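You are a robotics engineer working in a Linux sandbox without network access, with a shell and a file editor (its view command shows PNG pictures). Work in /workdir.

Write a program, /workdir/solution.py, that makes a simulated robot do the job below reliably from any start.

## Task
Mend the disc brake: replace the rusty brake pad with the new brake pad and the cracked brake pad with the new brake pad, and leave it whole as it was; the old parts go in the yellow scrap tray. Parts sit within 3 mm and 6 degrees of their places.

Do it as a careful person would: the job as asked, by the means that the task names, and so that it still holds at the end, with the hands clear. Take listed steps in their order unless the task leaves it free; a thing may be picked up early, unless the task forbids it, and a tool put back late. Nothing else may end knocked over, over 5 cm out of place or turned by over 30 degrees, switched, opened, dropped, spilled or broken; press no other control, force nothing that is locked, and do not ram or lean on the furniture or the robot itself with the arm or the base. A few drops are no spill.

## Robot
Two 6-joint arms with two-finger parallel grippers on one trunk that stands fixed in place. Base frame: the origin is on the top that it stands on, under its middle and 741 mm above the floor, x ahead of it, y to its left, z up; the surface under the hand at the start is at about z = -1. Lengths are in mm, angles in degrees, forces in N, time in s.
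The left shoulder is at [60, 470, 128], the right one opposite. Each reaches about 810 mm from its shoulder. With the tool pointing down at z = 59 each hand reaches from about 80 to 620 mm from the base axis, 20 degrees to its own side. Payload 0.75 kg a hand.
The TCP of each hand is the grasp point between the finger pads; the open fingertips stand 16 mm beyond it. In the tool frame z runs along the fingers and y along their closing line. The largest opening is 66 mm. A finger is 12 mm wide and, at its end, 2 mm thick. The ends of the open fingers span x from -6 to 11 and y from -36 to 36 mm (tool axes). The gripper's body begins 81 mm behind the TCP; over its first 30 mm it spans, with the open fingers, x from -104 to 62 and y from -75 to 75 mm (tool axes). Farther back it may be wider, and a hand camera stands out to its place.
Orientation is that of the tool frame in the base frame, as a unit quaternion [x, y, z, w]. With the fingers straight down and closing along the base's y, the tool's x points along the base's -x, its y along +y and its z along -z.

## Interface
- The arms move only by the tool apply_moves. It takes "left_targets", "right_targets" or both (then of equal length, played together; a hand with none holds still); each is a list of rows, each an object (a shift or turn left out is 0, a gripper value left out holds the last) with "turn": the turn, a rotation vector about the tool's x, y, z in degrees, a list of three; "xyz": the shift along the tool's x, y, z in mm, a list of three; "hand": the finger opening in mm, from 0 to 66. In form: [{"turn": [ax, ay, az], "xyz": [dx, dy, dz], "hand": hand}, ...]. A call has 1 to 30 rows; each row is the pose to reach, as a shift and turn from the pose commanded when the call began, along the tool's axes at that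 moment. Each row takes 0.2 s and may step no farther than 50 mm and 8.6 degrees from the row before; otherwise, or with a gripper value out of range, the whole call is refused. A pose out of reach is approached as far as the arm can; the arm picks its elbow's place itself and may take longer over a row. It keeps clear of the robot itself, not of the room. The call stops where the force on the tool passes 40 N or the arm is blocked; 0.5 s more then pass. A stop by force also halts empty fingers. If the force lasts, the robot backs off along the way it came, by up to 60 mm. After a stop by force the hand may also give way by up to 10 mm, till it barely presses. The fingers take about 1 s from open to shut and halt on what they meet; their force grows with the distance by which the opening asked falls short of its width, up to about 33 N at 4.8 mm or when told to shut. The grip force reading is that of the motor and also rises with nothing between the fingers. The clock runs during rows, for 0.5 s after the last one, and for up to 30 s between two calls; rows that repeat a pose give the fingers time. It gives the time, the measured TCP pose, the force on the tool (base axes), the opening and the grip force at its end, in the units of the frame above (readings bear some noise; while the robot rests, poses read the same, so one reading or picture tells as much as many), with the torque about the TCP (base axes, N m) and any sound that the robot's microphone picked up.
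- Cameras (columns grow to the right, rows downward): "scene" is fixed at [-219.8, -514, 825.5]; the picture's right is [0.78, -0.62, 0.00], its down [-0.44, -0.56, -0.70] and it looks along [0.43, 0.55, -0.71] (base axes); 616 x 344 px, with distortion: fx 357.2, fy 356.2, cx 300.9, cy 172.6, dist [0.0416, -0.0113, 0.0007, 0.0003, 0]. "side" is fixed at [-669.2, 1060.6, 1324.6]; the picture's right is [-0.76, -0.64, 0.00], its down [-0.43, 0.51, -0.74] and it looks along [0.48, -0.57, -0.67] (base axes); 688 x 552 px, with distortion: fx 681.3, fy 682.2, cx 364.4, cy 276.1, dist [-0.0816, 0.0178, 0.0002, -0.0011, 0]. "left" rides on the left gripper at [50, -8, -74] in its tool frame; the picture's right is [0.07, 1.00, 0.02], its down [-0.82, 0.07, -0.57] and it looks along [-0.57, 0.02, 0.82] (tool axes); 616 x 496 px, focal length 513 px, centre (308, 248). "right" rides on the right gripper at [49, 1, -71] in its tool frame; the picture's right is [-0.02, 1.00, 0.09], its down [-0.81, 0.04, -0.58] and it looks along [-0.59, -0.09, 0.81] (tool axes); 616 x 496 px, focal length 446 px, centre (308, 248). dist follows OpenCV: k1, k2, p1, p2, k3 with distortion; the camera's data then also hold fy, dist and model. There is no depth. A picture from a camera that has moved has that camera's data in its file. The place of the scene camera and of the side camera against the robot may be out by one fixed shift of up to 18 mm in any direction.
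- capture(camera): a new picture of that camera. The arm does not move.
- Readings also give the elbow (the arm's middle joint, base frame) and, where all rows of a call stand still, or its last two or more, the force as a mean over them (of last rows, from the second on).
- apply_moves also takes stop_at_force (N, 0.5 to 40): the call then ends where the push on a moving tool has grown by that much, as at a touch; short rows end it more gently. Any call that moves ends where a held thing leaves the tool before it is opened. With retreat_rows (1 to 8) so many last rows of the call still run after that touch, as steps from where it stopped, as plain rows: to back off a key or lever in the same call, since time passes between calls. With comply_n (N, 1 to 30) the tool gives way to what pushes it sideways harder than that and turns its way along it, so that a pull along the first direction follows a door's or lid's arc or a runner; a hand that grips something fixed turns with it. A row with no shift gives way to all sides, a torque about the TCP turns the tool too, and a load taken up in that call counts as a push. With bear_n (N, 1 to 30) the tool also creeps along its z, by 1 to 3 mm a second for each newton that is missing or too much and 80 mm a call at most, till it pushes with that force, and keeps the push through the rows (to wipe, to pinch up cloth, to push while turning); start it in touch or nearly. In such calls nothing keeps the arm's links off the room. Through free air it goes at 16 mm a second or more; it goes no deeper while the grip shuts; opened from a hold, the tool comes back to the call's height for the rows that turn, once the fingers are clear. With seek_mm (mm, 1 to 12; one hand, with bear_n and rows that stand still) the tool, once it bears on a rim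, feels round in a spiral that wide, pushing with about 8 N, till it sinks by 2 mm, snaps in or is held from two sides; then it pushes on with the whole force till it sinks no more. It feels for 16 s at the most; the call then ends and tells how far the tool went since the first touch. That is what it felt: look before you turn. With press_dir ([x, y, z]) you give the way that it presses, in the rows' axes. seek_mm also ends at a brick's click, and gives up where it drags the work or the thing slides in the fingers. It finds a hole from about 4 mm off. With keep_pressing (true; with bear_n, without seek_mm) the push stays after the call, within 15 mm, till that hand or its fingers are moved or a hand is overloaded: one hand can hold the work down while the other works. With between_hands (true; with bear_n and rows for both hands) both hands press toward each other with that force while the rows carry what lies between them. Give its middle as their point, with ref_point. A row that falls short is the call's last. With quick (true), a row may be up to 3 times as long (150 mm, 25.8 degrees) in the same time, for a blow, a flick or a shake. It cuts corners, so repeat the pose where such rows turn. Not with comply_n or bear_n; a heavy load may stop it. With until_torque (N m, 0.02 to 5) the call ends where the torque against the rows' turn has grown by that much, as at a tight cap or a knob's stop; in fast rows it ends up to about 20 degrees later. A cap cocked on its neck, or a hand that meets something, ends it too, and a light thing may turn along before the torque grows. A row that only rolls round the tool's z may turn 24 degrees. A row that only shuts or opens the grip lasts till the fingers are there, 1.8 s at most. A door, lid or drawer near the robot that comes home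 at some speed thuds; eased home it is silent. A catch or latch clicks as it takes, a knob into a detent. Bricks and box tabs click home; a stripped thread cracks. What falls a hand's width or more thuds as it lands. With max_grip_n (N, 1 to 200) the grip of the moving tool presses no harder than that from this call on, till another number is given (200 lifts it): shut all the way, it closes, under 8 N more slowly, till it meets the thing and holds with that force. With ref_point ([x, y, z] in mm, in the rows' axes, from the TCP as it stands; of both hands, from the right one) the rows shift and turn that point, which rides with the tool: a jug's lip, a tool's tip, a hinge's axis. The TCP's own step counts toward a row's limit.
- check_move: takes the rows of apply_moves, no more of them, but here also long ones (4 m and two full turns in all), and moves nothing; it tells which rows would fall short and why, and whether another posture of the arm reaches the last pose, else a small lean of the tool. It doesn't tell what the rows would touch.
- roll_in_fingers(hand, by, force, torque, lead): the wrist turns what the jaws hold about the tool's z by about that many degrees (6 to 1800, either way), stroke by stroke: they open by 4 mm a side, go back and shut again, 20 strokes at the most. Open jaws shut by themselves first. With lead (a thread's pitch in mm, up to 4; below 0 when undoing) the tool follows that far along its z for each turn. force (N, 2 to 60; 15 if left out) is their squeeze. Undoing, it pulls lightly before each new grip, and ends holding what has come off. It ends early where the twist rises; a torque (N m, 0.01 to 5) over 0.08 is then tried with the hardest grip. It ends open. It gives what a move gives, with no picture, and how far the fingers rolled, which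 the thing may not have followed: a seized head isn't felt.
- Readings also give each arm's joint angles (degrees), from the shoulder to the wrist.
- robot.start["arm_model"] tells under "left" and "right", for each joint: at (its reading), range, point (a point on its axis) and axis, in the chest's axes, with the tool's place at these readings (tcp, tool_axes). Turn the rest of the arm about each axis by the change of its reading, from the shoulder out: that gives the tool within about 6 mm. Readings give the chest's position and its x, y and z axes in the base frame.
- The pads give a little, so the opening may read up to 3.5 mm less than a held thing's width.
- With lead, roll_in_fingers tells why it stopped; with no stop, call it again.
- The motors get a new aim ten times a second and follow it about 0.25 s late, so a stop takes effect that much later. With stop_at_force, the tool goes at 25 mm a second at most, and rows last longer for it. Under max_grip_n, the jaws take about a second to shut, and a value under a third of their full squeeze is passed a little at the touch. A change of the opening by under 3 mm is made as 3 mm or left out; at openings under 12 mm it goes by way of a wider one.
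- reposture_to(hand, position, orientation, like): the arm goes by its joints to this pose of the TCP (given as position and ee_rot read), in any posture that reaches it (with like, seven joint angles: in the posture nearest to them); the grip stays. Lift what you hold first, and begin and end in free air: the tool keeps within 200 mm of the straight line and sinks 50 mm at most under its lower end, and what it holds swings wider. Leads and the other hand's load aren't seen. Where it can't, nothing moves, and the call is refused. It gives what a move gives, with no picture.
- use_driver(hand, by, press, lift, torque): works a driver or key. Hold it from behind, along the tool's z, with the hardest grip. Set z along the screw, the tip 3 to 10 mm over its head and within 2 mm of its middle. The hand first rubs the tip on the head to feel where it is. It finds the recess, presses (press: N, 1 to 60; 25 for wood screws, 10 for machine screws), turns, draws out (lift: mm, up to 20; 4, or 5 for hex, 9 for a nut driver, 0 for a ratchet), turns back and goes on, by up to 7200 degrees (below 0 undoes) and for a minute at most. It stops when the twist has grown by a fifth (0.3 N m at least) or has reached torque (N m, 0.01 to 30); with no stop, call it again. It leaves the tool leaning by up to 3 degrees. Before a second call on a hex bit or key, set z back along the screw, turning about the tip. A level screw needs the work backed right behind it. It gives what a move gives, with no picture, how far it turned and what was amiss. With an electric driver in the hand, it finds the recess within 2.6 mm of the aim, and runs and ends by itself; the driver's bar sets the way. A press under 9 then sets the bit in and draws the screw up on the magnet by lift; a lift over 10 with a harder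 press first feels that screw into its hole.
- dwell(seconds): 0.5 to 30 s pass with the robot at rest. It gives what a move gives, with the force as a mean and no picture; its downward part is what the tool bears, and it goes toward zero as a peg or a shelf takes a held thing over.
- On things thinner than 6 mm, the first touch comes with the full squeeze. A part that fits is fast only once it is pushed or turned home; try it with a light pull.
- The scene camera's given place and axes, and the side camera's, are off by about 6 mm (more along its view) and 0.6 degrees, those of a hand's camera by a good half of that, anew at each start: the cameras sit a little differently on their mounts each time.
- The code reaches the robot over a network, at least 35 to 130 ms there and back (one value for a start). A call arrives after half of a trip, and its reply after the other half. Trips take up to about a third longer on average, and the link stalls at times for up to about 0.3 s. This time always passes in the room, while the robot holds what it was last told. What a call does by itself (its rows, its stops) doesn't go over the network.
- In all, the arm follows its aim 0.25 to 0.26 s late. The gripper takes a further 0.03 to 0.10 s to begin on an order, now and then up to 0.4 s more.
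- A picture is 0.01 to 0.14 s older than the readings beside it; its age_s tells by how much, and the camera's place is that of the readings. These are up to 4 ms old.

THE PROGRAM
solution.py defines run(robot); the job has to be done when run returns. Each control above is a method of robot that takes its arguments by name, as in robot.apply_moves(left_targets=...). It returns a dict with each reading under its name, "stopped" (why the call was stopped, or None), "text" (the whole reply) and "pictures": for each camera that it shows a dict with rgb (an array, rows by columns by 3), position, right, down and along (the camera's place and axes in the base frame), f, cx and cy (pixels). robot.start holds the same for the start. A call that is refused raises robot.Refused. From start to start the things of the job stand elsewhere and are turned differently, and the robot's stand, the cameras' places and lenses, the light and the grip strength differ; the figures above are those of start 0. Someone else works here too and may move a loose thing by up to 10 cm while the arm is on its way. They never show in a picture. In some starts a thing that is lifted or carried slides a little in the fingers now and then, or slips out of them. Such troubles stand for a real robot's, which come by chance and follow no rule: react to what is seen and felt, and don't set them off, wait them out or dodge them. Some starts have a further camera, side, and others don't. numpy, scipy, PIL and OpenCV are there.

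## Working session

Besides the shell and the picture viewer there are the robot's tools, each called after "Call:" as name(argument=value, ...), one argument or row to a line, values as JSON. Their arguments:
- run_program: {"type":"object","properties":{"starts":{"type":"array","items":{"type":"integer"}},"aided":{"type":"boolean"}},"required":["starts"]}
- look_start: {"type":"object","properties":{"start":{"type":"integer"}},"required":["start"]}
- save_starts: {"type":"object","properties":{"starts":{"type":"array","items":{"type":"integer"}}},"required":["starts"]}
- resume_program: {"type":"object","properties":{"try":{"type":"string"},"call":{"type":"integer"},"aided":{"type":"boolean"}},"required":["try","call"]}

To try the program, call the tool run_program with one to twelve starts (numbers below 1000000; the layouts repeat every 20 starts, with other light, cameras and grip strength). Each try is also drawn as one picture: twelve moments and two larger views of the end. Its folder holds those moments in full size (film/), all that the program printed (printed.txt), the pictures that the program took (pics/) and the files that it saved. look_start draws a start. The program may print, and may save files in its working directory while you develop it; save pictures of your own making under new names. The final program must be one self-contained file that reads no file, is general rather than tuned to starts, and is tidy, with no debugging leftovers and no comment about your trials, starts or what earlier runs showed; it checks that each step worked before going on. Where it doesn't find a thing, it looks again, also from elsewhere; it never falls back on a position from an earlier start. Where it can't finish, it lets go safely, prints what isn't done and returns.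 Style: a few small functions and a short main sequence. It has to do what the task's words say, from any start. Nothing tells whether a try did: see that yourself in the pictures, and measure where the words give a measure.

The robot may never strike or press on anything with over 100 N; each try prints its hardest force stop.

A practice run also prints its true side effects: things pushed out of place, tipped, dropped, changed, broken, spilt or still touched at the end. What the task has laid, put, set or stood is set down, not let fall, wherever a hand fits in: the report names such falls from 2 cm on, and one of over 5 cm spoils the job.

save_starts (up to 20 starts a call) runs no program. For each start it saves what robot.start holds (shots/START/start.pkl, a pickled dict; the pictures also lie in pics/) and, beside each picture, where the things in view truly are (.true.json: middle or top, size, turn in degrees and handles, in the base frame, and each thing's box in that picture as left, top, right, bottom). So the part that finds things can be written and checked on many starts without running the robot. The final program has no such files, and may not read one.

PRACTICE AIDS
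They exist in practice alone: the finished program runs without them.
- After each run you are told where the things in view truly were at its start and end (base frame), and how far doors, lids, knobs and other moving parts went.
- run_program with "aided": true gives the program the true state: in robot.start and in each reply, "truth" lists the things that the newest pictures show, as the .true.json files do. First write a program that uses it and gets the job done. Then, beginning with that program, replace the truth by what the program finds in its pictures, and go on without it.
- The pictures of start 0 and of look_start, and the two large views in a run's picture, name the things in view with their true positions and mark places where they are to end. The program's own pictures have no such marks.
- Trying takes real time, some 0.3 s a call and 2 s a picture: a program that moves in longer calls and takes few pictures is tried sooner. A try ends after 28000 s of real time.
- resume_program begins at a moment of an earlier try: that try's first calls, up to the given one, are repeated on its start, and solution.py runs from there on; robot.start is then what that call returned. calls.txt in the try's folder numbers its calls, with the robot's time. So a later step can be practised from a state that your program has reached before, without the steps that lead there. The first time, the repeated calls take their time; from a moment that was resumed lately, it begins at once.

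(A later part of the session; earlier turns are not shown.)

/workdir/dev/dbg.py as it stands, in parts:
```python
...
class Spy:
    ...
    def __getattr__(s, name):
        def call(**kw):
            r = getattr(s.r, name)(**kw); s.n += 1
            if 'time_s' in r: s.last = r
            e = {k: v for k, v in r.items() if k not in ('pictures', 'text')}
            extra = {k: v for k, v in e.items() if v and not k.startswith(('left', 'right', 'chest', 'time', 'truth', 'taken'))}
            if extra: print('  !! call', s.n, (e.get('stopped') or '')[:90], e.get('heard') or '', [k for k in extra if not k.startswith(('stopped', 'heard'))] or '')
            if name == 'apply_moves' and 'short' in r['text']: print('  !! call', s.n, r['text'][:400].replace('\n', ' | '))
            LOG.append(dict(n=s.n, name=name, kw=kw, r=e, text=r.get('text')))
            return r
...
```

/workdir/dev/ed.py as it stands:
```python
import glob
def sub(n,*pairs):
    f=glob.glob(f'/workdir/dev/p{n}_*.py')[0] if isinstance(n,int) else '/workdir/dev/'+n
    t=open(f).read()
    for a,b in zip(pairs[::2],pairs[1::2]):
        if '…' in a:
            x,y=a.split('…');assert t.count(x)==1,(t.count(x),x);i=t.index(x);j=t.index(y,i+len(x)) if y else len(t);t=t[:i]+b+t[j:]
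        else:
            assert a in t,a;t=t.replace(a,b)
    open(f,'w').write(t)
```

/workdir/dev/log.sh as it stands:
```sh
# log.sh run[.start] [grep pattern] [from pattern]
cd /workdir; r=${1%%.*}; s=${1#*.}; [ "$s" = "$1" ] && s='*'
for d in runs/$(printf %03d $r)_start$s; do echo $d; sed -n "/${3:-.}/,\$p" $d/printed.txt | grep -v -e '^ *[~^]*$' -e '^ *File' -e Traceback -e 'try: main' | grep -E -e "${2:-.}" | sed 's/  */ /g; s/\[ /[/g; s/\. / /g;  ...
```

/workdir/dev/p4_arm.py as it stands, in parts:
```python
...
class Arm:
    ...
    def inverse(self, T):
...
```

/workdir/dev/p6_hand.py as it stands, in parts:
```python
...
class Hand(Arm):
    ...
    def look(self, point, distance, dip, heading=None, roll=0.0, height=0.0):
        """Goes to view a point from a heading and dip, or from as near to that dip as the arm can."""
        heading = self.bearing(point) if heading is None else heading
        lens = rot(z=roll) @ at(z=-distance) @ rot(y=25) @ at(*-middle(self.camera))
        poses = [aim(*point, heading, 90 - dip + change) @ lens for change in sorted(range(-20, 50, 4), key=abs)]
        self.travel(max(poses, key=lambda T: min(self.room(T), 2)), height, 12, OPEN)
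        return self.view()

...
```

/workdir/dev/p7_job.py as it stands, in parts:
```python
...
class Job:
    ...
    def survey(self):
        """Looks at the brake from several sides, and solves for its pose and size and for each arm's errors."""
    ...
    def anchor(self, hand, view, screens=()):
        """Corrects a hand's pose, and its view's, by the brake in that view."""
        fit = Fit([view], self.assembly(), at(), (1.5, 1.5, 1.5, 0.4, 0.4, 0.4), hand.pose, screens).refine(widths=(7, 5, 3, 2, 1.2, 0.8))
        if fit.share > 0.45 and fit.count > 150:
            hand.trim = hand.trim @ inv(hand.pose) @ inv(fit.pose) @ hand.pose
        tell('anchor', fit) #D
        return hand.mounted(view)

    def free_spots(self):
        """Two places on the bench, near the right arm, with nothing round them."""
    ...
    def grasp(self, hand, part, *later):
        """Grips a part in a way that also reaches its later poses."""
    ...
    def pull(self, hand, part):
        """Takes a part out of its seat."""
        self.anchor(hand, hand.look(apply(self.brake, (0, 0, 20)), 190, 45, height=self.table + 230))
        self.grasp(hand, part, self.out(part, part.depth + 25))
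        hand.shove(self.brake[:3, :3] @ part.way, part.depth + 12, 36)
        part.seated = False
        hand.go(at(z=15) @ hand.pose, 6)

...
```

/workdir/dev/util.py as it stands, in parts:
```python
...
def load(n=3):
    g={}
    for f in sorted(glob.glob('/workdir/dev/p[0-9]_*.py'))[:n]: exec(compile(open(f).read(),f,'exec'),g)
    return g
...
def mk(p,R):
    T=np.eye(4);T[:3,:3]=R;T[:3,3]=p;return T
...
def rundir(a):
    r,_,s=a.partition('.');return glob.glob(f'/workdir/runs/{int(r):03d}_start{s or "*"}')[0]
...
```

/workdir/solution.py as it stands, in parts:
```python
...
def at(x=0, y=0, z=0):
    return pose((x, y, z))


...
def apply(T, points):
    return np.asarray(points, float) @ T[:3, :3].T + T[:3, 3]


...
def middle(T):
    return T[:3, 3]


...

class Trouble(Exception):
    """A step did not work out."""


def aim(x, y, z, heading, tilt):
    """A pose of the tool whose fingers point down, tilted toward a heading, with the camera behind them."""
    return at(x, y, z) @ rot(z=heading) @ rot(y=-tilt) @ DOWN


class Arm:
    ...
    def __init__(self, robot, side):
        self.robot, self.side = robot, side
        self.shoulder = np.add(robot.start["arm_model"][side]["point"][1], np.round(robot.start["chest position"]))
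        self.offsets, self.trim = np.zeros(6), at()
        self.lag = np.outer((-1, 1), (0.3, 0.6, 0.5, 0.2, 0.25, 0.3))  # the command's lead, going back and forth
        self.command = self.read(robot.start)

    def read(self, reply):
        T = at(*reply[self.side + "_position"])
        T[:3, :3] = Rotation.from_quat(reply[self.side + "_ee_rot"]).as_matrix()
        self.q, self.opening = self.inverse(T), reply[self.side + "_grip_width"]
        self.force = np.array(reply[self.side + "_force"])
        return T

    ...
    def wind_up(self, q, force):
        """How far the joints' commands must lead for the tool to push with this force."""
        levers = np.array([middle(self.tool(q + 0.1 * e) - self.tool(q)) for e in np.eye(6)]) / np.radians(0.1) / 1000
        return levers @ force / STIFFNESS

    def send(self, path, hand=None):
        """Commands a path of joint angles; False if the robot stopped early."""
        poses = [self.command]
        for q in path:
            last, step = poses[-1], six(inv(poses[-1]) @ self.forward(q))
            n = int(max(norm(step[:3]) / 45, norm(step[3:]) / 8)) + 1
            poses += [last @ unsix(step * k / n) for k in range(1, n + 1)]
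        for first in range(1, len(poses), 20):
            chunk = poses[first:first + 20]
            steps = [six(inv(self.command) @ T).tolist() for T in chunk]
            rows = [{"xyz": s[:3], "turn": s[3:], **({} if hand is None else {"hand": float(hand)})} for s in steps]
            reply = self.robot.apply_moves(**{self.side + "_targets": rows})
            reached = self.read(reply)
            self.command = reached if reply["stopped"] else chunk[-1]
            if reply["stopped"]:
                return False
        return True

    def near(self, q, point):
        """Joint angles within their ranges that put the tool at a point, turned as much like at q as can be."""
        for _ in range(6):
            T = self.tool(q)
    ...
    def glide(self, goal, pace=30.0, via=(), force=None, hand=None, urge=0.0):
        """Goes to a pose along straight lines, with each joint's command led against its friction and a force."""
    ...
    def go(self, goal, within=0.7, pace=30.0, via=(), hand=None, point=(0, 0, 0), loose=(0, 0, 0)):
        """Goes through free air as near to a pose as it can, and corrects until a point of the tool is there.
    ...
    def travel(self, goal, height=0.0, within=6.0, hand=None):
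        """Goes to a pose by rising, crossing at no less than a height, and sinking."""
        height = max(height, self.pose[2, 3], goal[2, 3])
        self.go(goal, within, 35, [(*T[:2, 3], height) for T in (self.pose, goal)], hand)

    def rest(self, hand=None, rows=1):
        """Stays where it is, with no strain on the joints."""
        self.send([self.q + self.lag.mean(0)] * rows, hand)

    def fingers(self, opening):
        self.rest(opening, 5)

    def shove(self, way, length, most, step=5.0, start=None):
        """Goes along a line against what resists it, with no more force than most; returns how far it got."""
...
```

```bash
cd /workdir && cat > dev/lead.py <<'E'
import pickle,numpy as np,sys
sys.path.insert(0,'dev')
from util import *
g=load(4)
from scipy.spatial.transform import Rotation as R
for a in sys.argv[1:]:
  d=rundir(a);st=int(d.split('start')[1])
  L,F=pickle.load(open(d+'/log.pkl','rb'))
  S=pickle.load(open(f'shots/{st}/start.pkl','rb'))
  class Rb: start=S
  A=g['Arm'](Rb,'right')
  def P(r): return mk(r['right_position'],R.from_quat(r['right_ee_rot']).as_matrix())
  C=P(S)
  for e in L:
    if 'right_targets' in e['kw']:
        r=e['kw']['right_targets'][-1];C=C@g['pose'](r['xyz'],r['turn'])
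        d=g['gap'](C,P(e['r']))
        if d[0]>56 and e['n']<357: print(a,e['n'],len(e['kw']['right_targets']),np.round(d,1),A.inverse(C)-A.inverse(P(e['r'])),e['r']['right_force'],bool(e['r']['stopped']))
        if e['r']['stopped']: C=P(e['r'])
E
python3 dev/lead.py 12.7 12.19; ls runs
```

```text
12.7 89 2 [56.5  6.1] [ 6.27 -0.96  0.09  2.63  0.72 -0.07] [18.2, 2.5, -1.0] False
12.7 90 2 [56.5  6.2] [ 6.24 -0.92  0.34  2.83  0.33 -0.26] [19.5, 0.8, 0.3] False
12.7 93 2 [57.8  6.3] [ 6.44 -1.04  0.74  2.92  0.34 -0.23] [19.3, 2.9, 0.5] False
12.7 94 2 [57.   6.2] [ 6.28 -0.88  0.53  3.19  0.49 -0.24] [18.8, 3.9, -0.2] False
12.7 353 2 [57.1  7. ] [-6.65  0.12 -0.84 -1.42 -1.1   0.48] [-20.6, -7.8, -1.1] False
12.7 354 2 [60.4  7.5] [-7.12 -0.18 -0.18 -1.56 -1.23  0.57] [-19.5, 0.1, 0.1] False
12.7 355 2 [65.3  7.8] [-7.47  0.16 -0.38 -2.47 -1.26  0.79] [1.4, 1.7, -1.8] True
12.7 356 3 [70.6  8.1] [-8.1   0.22 -1.07 -2.23 -1.26  0.16] [0.1, 0.7, -1.9] True
12.19 80 2 [58.6  6.3] [ 5.64 -1.08  1.22  2.33  1.47 -0.32] [19.7, 8.1, 0.5] False
12.19 81 2 [57.7  6.1] [ 5.67 -0.83  0.87  2.17  1.21 -0.22] [16.0, 4.4, 1.6] False
12.19 83 2 [58.1  5.9] [ 5.65 -1.11  1.21  2.65  0.81 -0.23] [15.9, 3.3, 0.8] False
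12.19 84 2 [56.2  5.3] [ 5.59 -1.04  1.12  2.3   0.59  0.42] [18.1, 4.2, 1.5] False
12.19 343 2 [57.7  6.5] [-5.83  0.44 -1.27 -0.8  -2.02 -0.5 ] [-21.2, -13.7, 0.2] False
12.19 344 2 [64.5  7. ] [-6.38  0.4  -1.2  -1.56 -2.29 -0.63] [-23.2, -14.4, 1.0] False
12.19 345 2 [67.9  7.7] [-6.88 -0.2  -0.94 -1.07 -2.29 -0.52] [-20.9, -6.5, -1.7] False
12.19 346 2 [62.4  6.7] [-6.11  0.24 -1.22 -2.05 -1.5   0.02] [-17.1, -3.0, -0.6] False
12.19 348 2 [57.9  6.2] [-5.64  0.59 -1.69 -1.28 -1.36 -0.23] [-21.2, -12.6, 1.4] False
12.19 349 2 [61.   6.3] [-5.86  0.38 -1.31 -1.9  -1.54 -0.42] [-18.8, -4.9, 0.4] False
12.19 350 2 [59.6  6.4] [-5.95  0.44 -1.29 -0.61 -1.88 -0.85] [-22.4, -12.2, 0.1] False
12.19 351 2 [64.8  7.2] [-6.3   0.5  -1.49 -1.13 -2.18 -0.28] [-23.7, -13.8, 0.6] False
12.19 352 2 [72.   7.7] [-6.8   0.38 -1.3  -2.28 -2.42 -0.39] [-25.1, -8.0, 0.4] False
12.19 353 1 [73.8  8.4] [-7.18 -0.25 -0.99 -1.44 -2.56 -0.24] [-22.8, -7.8, -2.8] False
12.19 354 1 [80.5  9.1] [-7.46 -0.25 -1.11 -3.11 -2.71  0.28] [-27.7, -6.1, -0.9] False
12.19 355 1 [85.6  9.7] [-7.97 -0.4  -1.01 -3.14 -2.97  0.27] [-0.8, 0.4, -0.5] False
12.19 356 1 [91.  10.2] [-8.57 -0.9  -0.8  -3.17 -2.84  0.07] [0.6, 7.2, 0.5] False
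002_start19
003_start7
004_start7
005_start7
006_start7
007_start7
008_start7
009_start0
009_start19
009_start7
010_start19
010_start7
011_start1
011_start18
011_start19
011_start7
012_start19
012_start7
013_start19
```

```bash
cd /workdir && for r in 9.0 11.1 11.18 12.7 12.19; do bash dev/log.sh $r "shove|grasp|off|!!" "grasp pad cover" | head -8 | cut -c1-420; done
```

```text
runs/009_start0
grasp pad cover room 42.908815094960765 [72.52 8.03 94.12 14.1 54.91 -33.61]
 off [0.14 -0.25 0.69 -0.07 0.03 0.02] opening 46.2 46.46659844886886
 !! call 39 pop 
0.0/4.0 0.6/7.8 1.4/13.1 1.2/17.7 1.4/23.9 0.7/26.9 1.9/33.1 1.2/37.1 1.8/42.7 1.4/47.2 1.7/52.2 1.7/57.4 1.6/62.2 2.4/67.7 0.0/4.8 0.2/9.0 1.0/14.6 1.0/16.4 2.0/16.6 2.0/16.6 
grasp pad pin room 26.79346191296066 [77.96 2.52 106.63 16.21 42.49 58.6]
 off [-0.18 -0.21 0.2 0.11 -0.12 -0.27] opening 14.8 16.34206640362761
0.0/0.2 1.7/0.1 3.4/0.2 5.2/0.2 6.9/0.2 8.7/0.3 10.4/0.4 12.1/0.5 13.8/0.6 15.5/2.6 16.6/9.4 16.0/11.3 17.2/17.4 16.7/20.2 17.6/25.5 17.5/32.4 
runs/011_start1
grasp pad cover room 45.24198881371952 [62.1 10.7 92.4 18.2 57.2 -43.8]
 off [0.4 0.1 1.4 0.1 -0.1 0.1] opening 44.8 45.07684460010437
 !! call 35 pop 
0.0/3.6 0.9/7.2 1.8/11.3 2.3/16.1 2.5/21.7 2.1/26.3 2.3/31.0 2.5/36.8 2.0/42.5 1.5/47.1 1.8/51.3 2.3/57.0 1.9/61.4 3.4/67.9 0.0/5.9 0.0/11.7 0.0/16.9 2.0/16.9 2.0/16.8 
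grasp pad pin room 27.496721770813103 [65.9 4.6 106 23.5 45.6 44.2]
 off [-0 0.2 -0.3 0 -0.1 -0.1] opening 14.2 15.853297041562131
0.0/0.3 1.8/0.2 3.7/0.4 5.5/0.3 7.4/0.3 9.2/0.5 11.1/1.3 12.6/5.5 12.9/11.1 12.7/15.2 13.1/21.6 12.7/26.2 12.8/31.7 
runs/011_start18
grasp pad cover room 42.59655338286697 [54.5 -3.2 108.3 13.6 54.6 -38.2]
 off [-0.8 -0.3 -0.2 0.3 -0.2 -0.4] opening 48.1 48.14563907428256
 !! call 41 pop 
0.0/4.6 0.3/9.1 0.6/14.0 0.7/18.6 1.0/23.4 1.1/28.9 0.8/33.2 1.3/38.0 1.5/43.4 1.1/48.4 1.2/52.2 2.0/58.6 1.0/63.9 1.4/69.6 0.0/4.9 0.1/10.3 0.0/13.4 2.0/16.1 2.0/16.4 2.0/16.6 
grasp pad pin room 27.40756208964922 [60.9 -8.9 120 16 43.1 54.6]
 off [-0.9 0.3 0.4 -0.4 -0.1 0.2] opening 15.4 16.932576454090903
0.0/0.1 2.2/0.2 4.5/0.6 6.6/1.1 8.7/1.4 10.9/7.7 10.3/12.4 10.5/17.3 10.6/20.5 11.6/27.9 10.4/31.6 
runs/012_start7
grasp pad cover room 43.97017483891121 [67.6 8.5 94 6.4 56 -25.3]
 off [0.3 -0.4 0.1 0.1 0.1 -0.4] opening 46.2 46.62435476123479
 !! call 40 pop 
0.0/5.3 0.0/9.0 0.8/12.2 1.9/18.2 1.3/20.9 2.6/25.7 2.7/30.9 2.7/37.8 1.5/44.3 0.6/49.6 0.4/53.2 1.2/59.5 0.5/62.1 2.4/68.6 0.0/5.5 0.0/9.5 1.0/13.1 2.0/13.8 2.0/13.8 2.0/13.8 
grasp pad pin room 29.992613817261756 [73.5 4 105.1 6.9 44 68.6]
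 off [-0.9 -0.3 0.1 0.2 -0.3 -0.2] opening 14.7 16.397548496535965
0.0/0.1 1.6/0.1 3.3/-0.1 5.0/-0.0 6.7/-0.1 8.3/0.1 10.0/-0.1 11.7/-0.0 13.3/0.3 14.9/0.5 16.5/2.2 17.6/6.0 18.0/12.3 17.6/16.2 18.0/19.8 18.4/26.0 18.1/31.2 
runs/012_start19
grasp pad cover room 35.472611733440026 [56.9 22.9 74.7 12.2 61.9 -39.5]
 off [-0.1 -0.6 0.1 -0 0.2 0.2] opening 45.3 45.66297617624147
0.0/0.1 
 !! call 37 pop 
2.6/9.2 0.4/13.5 0.8/18.0 1.1/24.9 0.1/28.5 0.8/33.1 1.0/38.4 0.8/44.4 0.3/53.9 0.0/58.3 0.3/62.3 1.9/67.9 0.0/6.7 0.0/13.6 0.0/16.1 2.0/16.1 2.0/16.2 
grasp pad pin room 31.080940146808928 [60.6 16.4 89.8 16.2 49.3 49.6]
 off [-1.5 -0.1 -0.3 0.2 -0.4 -0.3] opening 14.3 16.059436536559502
```

```bash
cd /workdir/dev && python3 - <<'E'
from ed import sub
sub(4,'''            reached = self.read(reply)
            self.command = reached if reply["stopped"] else chunk[-1]
            if reply["stopped"]:
                return False
''','''            reached = self.read(reply)
            self.heard += str(reply.get("heard", ""))
            slack = (self.inverse(chunk[-1]) - self.q + self.wind_up(self.q, self.force) + 180) % 360 - 180
            if reply["stopped"] or (abs(slack) > SLACK).any():
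                print('  !! slack', self.robot.n, slack) #D
                self.command = reached
                return False
            self.command = chunk[-1]
''','''

class Trouble(''','''SLACK = np.array([3.5, 3.5, 3.5, 6, 6, 8])  # so much lead with no force to match: the robot has dropped the command


class Trouble(''','self.offsets, self.trim = np.zeros(6), at()','self.offsets, self.trim, self.heard = np.zeros(6), at(), ""')
sub('dbg.py',"'truth', 'taken'))}","'truth', 'taken', 'stops so'))}")
E
cd /workdir; python3 - <<'E'
import pickle
L,F=pickle.load(open('runs/012_start19/log.pkl','rb'))
for e in L:
    if e['r'].get('heard'): print(e['n'],e['name'],repr(e['r']['heard']))
E
cat > dev/x3.py <<'E'
def main(robot):
    job = Job(robot)
    job.survey()
    spots = job.free_spots()
    hand, pin, s = job.right, job.pin, job.scale
    job.pull(hand, job.cover); job.put(hand, job.cover, spots[0])
    job.anchor(hand, hand.look(apply(job.brake, (0, 0, 20)), 190, 45, height=job.table + 230))
    job.grasp(hand, pin)
    way, start = job.brake[:3, 0], hand.pose
    print('lever', hand.wind_up(hand.q, way)[0] * 1300)
    for F in range(16, 38, 2):
        hand.glide(at(*way) @ start, force=way * F)
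        d = middle(hand.pose - start) @ way
        print('SLIP', F, round(d, 1), hand.opening, hand.force)
        if d > 4: break
    hand.rest(); hand.fingers(40); hand.go(at(z=40) @ start, 5)
    goal = job.brake @ at(-51.9 * s, 0, 9.5 * s) @ aim(0, 0, 0, 90, 0) @ at(-3.6, 0, -16 - 4.3 * s)
    hand.travel(goal @ at(z=-10), within=0.7, hand=21)
    print('down', hand.shove(goal[:3, 2], 13, 3, 4, goal @ at(z=-10)))
    hand.fingers(0)
    print('axial', hand.opening)
    print('out', hand.shove(-way, 14, 30), hand.opening)
    hand.fingers(25); hand.go(at(z=40) @ hand.pose, 5)
E
cat dev/p[1-7]_*.py dev/x3.py dev/dbg.py > solution.py
```

```text
37 apply_moves 'pop'
86 apply_moves 'pop'
350 apply_moves 'snap'
508 apply_moves 'snap'
510 apply_moves 'pop'
512 apply_moves 'snap'
520 apply_moves 'pop'
```

Call:
run_program(
  starts=[7,2,3,4],
  aided=true,
)

```text
start 7: the program ran to its end; ended at 163 s after 121 calls; force stops 0; side effects: none; picture: runs/014_start7/film.png
truly, at the start (base frame, mm): new brake pad middle [160.0, -284.0, 54.0], turned -92.0 degrees; new brake pad middle [218.0, -286.0, 54.0], turned -92.0 degrees; pad pin middle [209.0, -26.0, 145.0], turned -92.0 degrees; pad cover middle [220.0, -26.0, 152.0], turned -92.0 degrees; rusty brake pad middle [207.0, -26.0, 142.0], turned -92.0 degrees; cracked brake pad middle [232.0, -27.0, 142.0], turned 88.0 degrees; yellow scrap tray top [205.0, 268.0, 3.0], turned -84.0 degrees; scrap tray middle [205.0, 268.0, 16.0], turned -84.0 degrees; leaflet middle [589.0, 263.0, 127.0], turned -87.0 degrees; brake cleaner can middle [674.0, 579.0, 99.0], turned -115.0 degrees
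truly, at the end (base frame, mm): new brake pad middle [160.0, -284.0, 54.0], turned -92.0 degrees; new brake pad middle [218.0, -286.0, 54.0], turned -92.0 degrees; pad pin middle [195.0, -25.0, 145.0], turned -92.0 degrees; pad cover middle [408.0, -405.0, 16.0], turned -170.0 degrees; rusty brake pad middle [207.0, -26.0, 142.0], turned -92.0 degrees; cracked brake pad middle [232.0, -27.0, 142.0], turned 88.0 degrees; yellow scrap tray top [205.0, 268.0, 3.0], turned -84.0 degrees; scrap tray middle [205.0, 268.0, 16.0], turned -84.0 degrees; leaflet middle [589.0, 263.0, 127.0], turned -87.0 degrees

start 2: the program ran to its end; ended at 164 s after 121 calls; force stops 0; side effects: none; picture: runs/014_start2/film.png
truly, at the start (base frame, mm): new brake pad middle [118.0, -339.0, 47.0], turned -105.0 degrees; new brake pad middle [172.0, -353.0, 47.0], turned -105.0 degrees; pad pin middle [221.0, -97.0, 135.0], turned -105.0 degrees; pad cover middle [231.0, -100.0, 142.0], turned -105.0 degrees; rusty brake pad middle [220.0, -97.0, 133.0], turned -105.0 degrees; cracked brake pad middle [243.0, -103.0, 133.0], turned 75.0 degrees; yellow scrap tray top [270.0, 185.0, -2.0], turned -110.0 degrees; hydraulic fluid bottle middle [628.0, -245.0, 94.0], turned -39.0 degrees; scrap tray middle [270.0, 185.0, 10.0], turned -110.0 degrees; leaflet middle [600.0, 133.0, 133.0], turned -103.0 degrees
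truly, at the end (base frame, mm): new brake pad middle [118.0, -339.0, 47.0], turned -105.0 degrees; new brake pad middle [172.0, -353.0, 47.0], turned -105.0 degrees; pad pin middle [208.0, -94.0, 135.0], turned -105.0 degrees; pad cover middle [421.0, -406.0, 10.0], turned -171.0 degrees; rusty brake pad middle [220.0, -97.0, 133.0], turned -105.0 degrees; cracked brake pad middle [243.0, -103.0, 133.0], turned 75.0 degrees; yellow scrap tray top [270.0, 185.0, -2.0], turned -110.0 degrees; scrap tray middle [270.0, 185.0, 10.0], turned -110.0 degrees

start 3: the program ran to its end; ended at 169 s after 121 calls; force stops 0; side effects: none; picture: runs/014_start3/film.png
truly, at the start (base frame, mm): new brake pad middle [281.0, -236.0, 46.0], turned -86.0 degrees; new brake pad middle [339.0, -232.0, 46.0], turned -86.0 degrees; pad pin middle [302.0, 26.0, 138.0], turned -86.0 degrees; pad cover middle [313.0, 27.0, 145.0], turned -86.0 degrees; rusty brake pad middle [300.0, 26.0, 135.0], turned -86.0 degrees; cracked brake pad middle [325.0, 28.0, 135.0], turned 94.0 degrees; yellow scrap tray top [292.0, 294.0, -5.0], turned -94.0 degrees; scrap tray middle [292.0, 294.0, 9.0], turned -94.0 degrees
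truly, at the end (base frame, mm): new brake pad middle [281.0, -236.0, 46.0], turned -86.0 degrees; new brake pad middle [339.0, -232.0, 46.0], turned -86.0 degrees; pad pin middle [289.0, 25.0, 137.0], turned -86.0 degrees; pad cover middle [407.0, -406.0, 7.0], turned -172.0 degrees; rusty brake pad middle [300.0, 26.0, 135.0], turned -86.0 degrees; cracked brake pad middle [325.0, 28.0, 135.0], turned 94.0 degrees; yellow scrap tray top [292.0, 294.0, -5.0], turned -94.0 degrees; scrap tray middle [292.0, 294.0, 9.0], turned -94.0 degrees; leaflet middle [545.0, 385.0, 115.0], turned -78.0 degrees

start 4: the program ran to its end; ended at 173 s after 124 calls; force stops 0; side effects: none; picture: runs/014_start4/film.png
truly, at the start (base frame, mm): new brake pad middle [167.0, -241.0, 46.0], turned -103.0 degrees; new brake pad middle [249.0, -254.0, 46.0], turned -111.0 degrees; pad pin middle [263.0, 4.0, 138.0], turned -103.0 degrees; pad cover middle [274.0, 1.0, 145.0], turned -103.0 degrees; rusty brake pad middle [261.0, 4.0, 135.0], turned -103.0 degrees; cracked brake pad middle [286.0, -2.0, 135.0], turned 77.0 degrees; yellow scrap tray top [339.0, 255.0, -5.0], turned -114.0 degrees; scrap tray middle [339.0, 255.0, 8.0], turned -114.0 degrees; leaflet middle [572.0, 208.0, 121.0], turned -99.0 degrees; hydraulic fluid bottle middle [639.0, -171.0, 100.0], turned -108.0 degrees
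truly, at the end (base frame, mm): new brake pad middle [167.0, -241.0, 46.0], turned -103.0 degrees; new brake pad middle [249.0, -254.0, 46.0], turned -111.0 degrees; pad pin middle [250.0, 7.0, 137.0], turned -103.0 degrees; pad cover middle [415.0, -408.0, 7.0], turned -173.0 degrees; rusty brake pad middle [261.0, 4.0, 135.0], turned -103.0 degrees; cracked brake pad middle [286.0, -2.0, 135.0], turned 77.0 degrees; yellow scrap tray top [339.0, 255.0, -5.0], turned -114.0 degrees; scrap tray middle [339.0, 255.0, 8.0], turned -114.0 degrees; leaflet middle [572.0, 208.0, 121.0], turned -99.0 degrees
```

```bash
cd /workdir && bash dev/log.sh 14 . "grasp pad pin" | grep -v -e slack -e blocked | cut -c1-300
```

```text
runs/014_start2
grasp pad pin room 27.38418175533372 [71.1 -6 118.9 -0.1 39.4 84.5]
 off [0.8 -0.2 0.6 -0 -0.1 0.1] opening 14.3 15.903680333473345
lever -402.0421504286582
SLIP 16 -0.2 14.3 [-18 1.9 1.2]
SLIP 18 -0.2 14.3 [-18.5 7.9 0.7]
SLIP 20 0.0 14.3 [-19.5 8.3 -4.2]
SLIP 22 1.5 14.3 [-19.6 7.7 1.2]
SLIP 24 4.8 14.6 [-23.5 0.4 -0.5]
0.0/4.7 0.0/10.7 1.6/11.0 3.0/11.0 3.0/11.0 
down 11.0130621354744
axial 15.5
0.0/-0.1 1.8/-0.1 3.6/-0.1 5.3/-0.1 7.1/-0.1 8.9/-0.3 10.7/-0.2 12.4/-0.3 14.2/2.1 15.2/5.0 15.9/9.7 16.3/13.8 
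out 13.801094481714628 15.5
END calls 121 time 164.2 cpu 13
runs/014_start3
grasp pad pin room 41.55852259846404 [61.3 19.1 84.8 19.1 53.6 49]
 off [-0.9 -0.4 -0.1 0.3 -0.3 0.1] opening 15.0 16.52008442921431
lever -472.4207566697156
SLIP 16 0.7 15.0 [-19.4 -5.7 -1.4]
SLIP 18 0.9 15.0 [-14.3 6.3 0]
SLIP 20 1.8 15.1 [-17.7 7.5 1.9]
SLIP 22 2.1 15.0 [-1.6 -2.2 0]
SLIP 24 2.2 15.0 [1 -2.3 0]
SLIP 26 2.4 15.0 [0 -2.4 0]
SLIP 28 4.1 15.0 [0.4 0.4 0.3]
 !! go left [-0.8 1.2 -2.7] 0.27247838000353863
0.0/6.0 0.4/6.3 2.7/10.0 3.0/10.0 3.0/10.0 
down 10.004216007498684
axial 16.3
0.0/0.1 1.3/0.1 2.7/0.1 4.0/0.3 5.3/0.4 6.7/0.5 8.0/0.5 9.4/0.6 10.7/0.6 12.0/2.3 12.9/5.0 13.6/9.2 13.8/10.7 15.2/13.2 
out 13.169273867553555 16.3
END calls 121 time 169.0 cpu 13
runs/014_start4
grasp pad pin room 29.364339402499496 [69.8 11.1 96.3 5.4 41.4 80.3]
 off [-0.1 0.2 -0.5 -0.1 0 0.1] opening 15.0 16.539918531248873
lever -500.60515738825126
SLIP 16 0.8 15.0 [-17.1 1 0.5]
SLIP 18 0.9 15.0 [-18.8 2.2 -4.5]
SLIP 20 1.1 15.0 [-18.1 8.7 0.8]
SLIP 22 1.1 15.0 [1.7 -0.1 3.5]
SLIP 24 1.1 15.0 [1.1 1.6 0.7]
SLIP 26 1.2 15.0 [0.2 0.3 3.7]
SLIP 28 1.5 15.0 [0.8 1.4 3.1]
SLIP 30 1.7 15.0 [0.1 0.1 3.2]
SLIP 32 1.9 15.0 [1.1 -0.1 3.9]
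SLIP 34 3.4 15.0 [2.2 0.6 0.2]
SLIP 36 4.7 15.0 [1.7 0.9 3.2]
0.0/5.2 0.0/7.0 1.5/10.0 2.8/10.0 3.0/10.0 3.0/10.0 
down 9.971684372731943
axial 16.2
0.0/-0.0 1.2/-0.0 2.5/0.0 3.7/0.0 4.9/0.0 6.1/0.1 7.3/0.1 8.6/0.1 9.8/0.2 11.0/0.2 12.2/0.2 13.4/3.2 13.9/6.0 14.5/6.1 15.7/14.4 
out 14.364986340024636 16.2
END calls 124 time 173.0 cpu 13
runs/014_start7
grasp pad pin room 32.06866042141111 [73.5 4.1 105.1 7 44.1 68.6]
 off [-1.2 -0.5 0 0.2 -0.2 -0.3] opening 14.7 16.400709861155413
lever -448.2165341451165
SLIP 16 -0.0 14.7 [-18.4 -0.5 -0.3]
SLIP 18 0.0 14.7 [-18.7 2.2 0.9]
SLIP 20 0.7 14.7 [-20.6 1.9 0.9]
SLIP 22 2.1 14.7 [0.5 1.2 -0.2]
SLIP 24 9.1 15.3 [-21.9 -0.8 2.6]
 !! go left [0.1 -0.9 -2.2] 0.6807029662720483
0.0/8.5 0.0/10.6 2.7/10.6 3.0/10.6 3.0/10.6 
down 10.60428212854734
axial 16.2
0.0/-0.0 1.5/0.0 2.9/-0.0 4.4/-0.0 5.9/-0.1 7.4/-0.1 8.9/-0.1 10.3/-0.1 11.8/-0.2 13.3/-0.1 14.8/-0.1 16.2/1.0 17.4/4.2 17.9/5.0 19.2/11.6 19.5/13.9 
out 13.906541286257658 16.2
END calls 121 time 163.3 cpu 13
```

```bash
cd /workdir && ls shots | tr '\n' ' '; python3 - <<'E'
import json,glob,numpy as np
out=[]
for st in sorted(int(s.split('/')[1]) for s in glob.glob('shots/*')):
    T={}
    for f in glob.glob(f'shots/{st}/pics/*.true.json'):
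        d=json.load(open(f)); d=d if isinstance(d,list) else d.get('things',d)
        for t in d: T[t['name']]=t
    c=T['pad cover']; x,y,_=c['middle']; k=[k for k in c if 'turn' in k or 'yaw' in k][0]; p=np.radians(c[k]+90)
    dR=(y+470)*np.cos(p)-(x-60)*np.sin(p); dL=(470-y)*np.cos(p)+(x-60)*np.sin(p)
    aR=(x-60)*np.cos(p)+(y+470)*np.sin(p)-85
    print(st,round(x),round(y),round(np.degrees(p)),'lever R',round(dR),'L',round(dL),'along',round(aR))
E
```

```text
0 1 10 11 12 13 14 15 16 17 18 19 2 3 4 5 6 7 8 9 Traceback (most recent call last):
  File "<stdin>", line 8, in <module>
KeyError: 'middle'
```

```bash
cd /workdir && head -c 500 shots/0/pics/000_scene.true.json
```

```text
{"time_s": 0.0, "things": [{"name": "new brake pad", "centre": [168.0, -274.0, 54.0], "size": [54.0, 14.0, 95.0], "yaw": -79.0, "tilt": 0, "foot_top_z": [7.0, 101.0], "box": [357, 261, 380, 289]}, {"name": "new brake pad", "centre": [224.0, -263.0, 54.0], "size": [54.0, 14.0, 95.0], "yaw": -79.0, "tilt": 0, "foot_top_z": [7.0, 101.0], "box": [370, 244, 393, 272]}, {"name": "pad pin", "centre": [157.0, -11.0, 144.0], "size": [14.0, 16.0, 98.0], "yaw": -79.0, "tilt": 90, "foot_top_z": [136.0, 152.
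```

```bash
cd /workdir && python3 - <<'E'
import json,glob,numpy as np
out=[]
for st in sorted(int(s.split('/')[1]) for s in glob.glob('shots/*')):
    T={}
    for f in glob.glob(f'shots/{st}/pics/*.true.json'):
        d=json.load(open(f)); d=d if isinstance(d,list) else d.get('things',d)
        for t in d: T[t['name']]=t
    c=T['pad cover']; x,y,_=c['centre']; p=np.radians(c['yaw']+90)
    dR=(y+470)*np.cos(p)-(x-60)*np.sin(p); dL=(470-y)*np.cos(p)+(x-60)*np.sin(p)
    aR=(x-60)*np.cos(p)+(y+470)*np.sin(p)-85
    print(st,round(x),round(y),round(np.degrees(p)),'lever R',round(dR),'L',round(dL),'along',round(aR), end=' | ')
E
```

```text
0 167 -9 11 lever R 432 L 491 along 108 | 1 237 -26 10 lever R 407 L 519 along 166 | 2 231 -100 -15 lever R 402 L 506 along -16 | 3 313 27 4 lever R 478 L 460 along 202 | 4 274 1 -13 lever R 507 L 409 along 18 | 5 265 -109 -9 lever R 389 L 540 along 61 | 6 259 16 14 lever R 423 L 489 along 226 | 7 220 -26 -2 lever R 449 L 490 along 59 | 8 322 34 7 lever R 468 L 465 along 236 | 9 285 10 -7 lever R 504 L 429 along 80 | 10 203 6 8 lever R 451 L 479 along 123 | 11 309 -65 -3 lever R 417 L 521 along 142 | 12 256 -30 -13 lever R 473 L 443 along 7 | 13 312 44 11 lever R 456 L 466 along 260 | 14 201 -5 3 lever R 457 L 482 along 80 | 15 299 -17 10 lever R 405 L 521 along 229 | 16 272 -1 -11 lever R 501 L 422 along 34 | 17 335 -6 3 lever R 449 L 490 along 214 | 18 262 -118 -4 lever R 365 L 572 along 92 | 19 325 2 0 lever R 472 L 468 along 180 | 
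```

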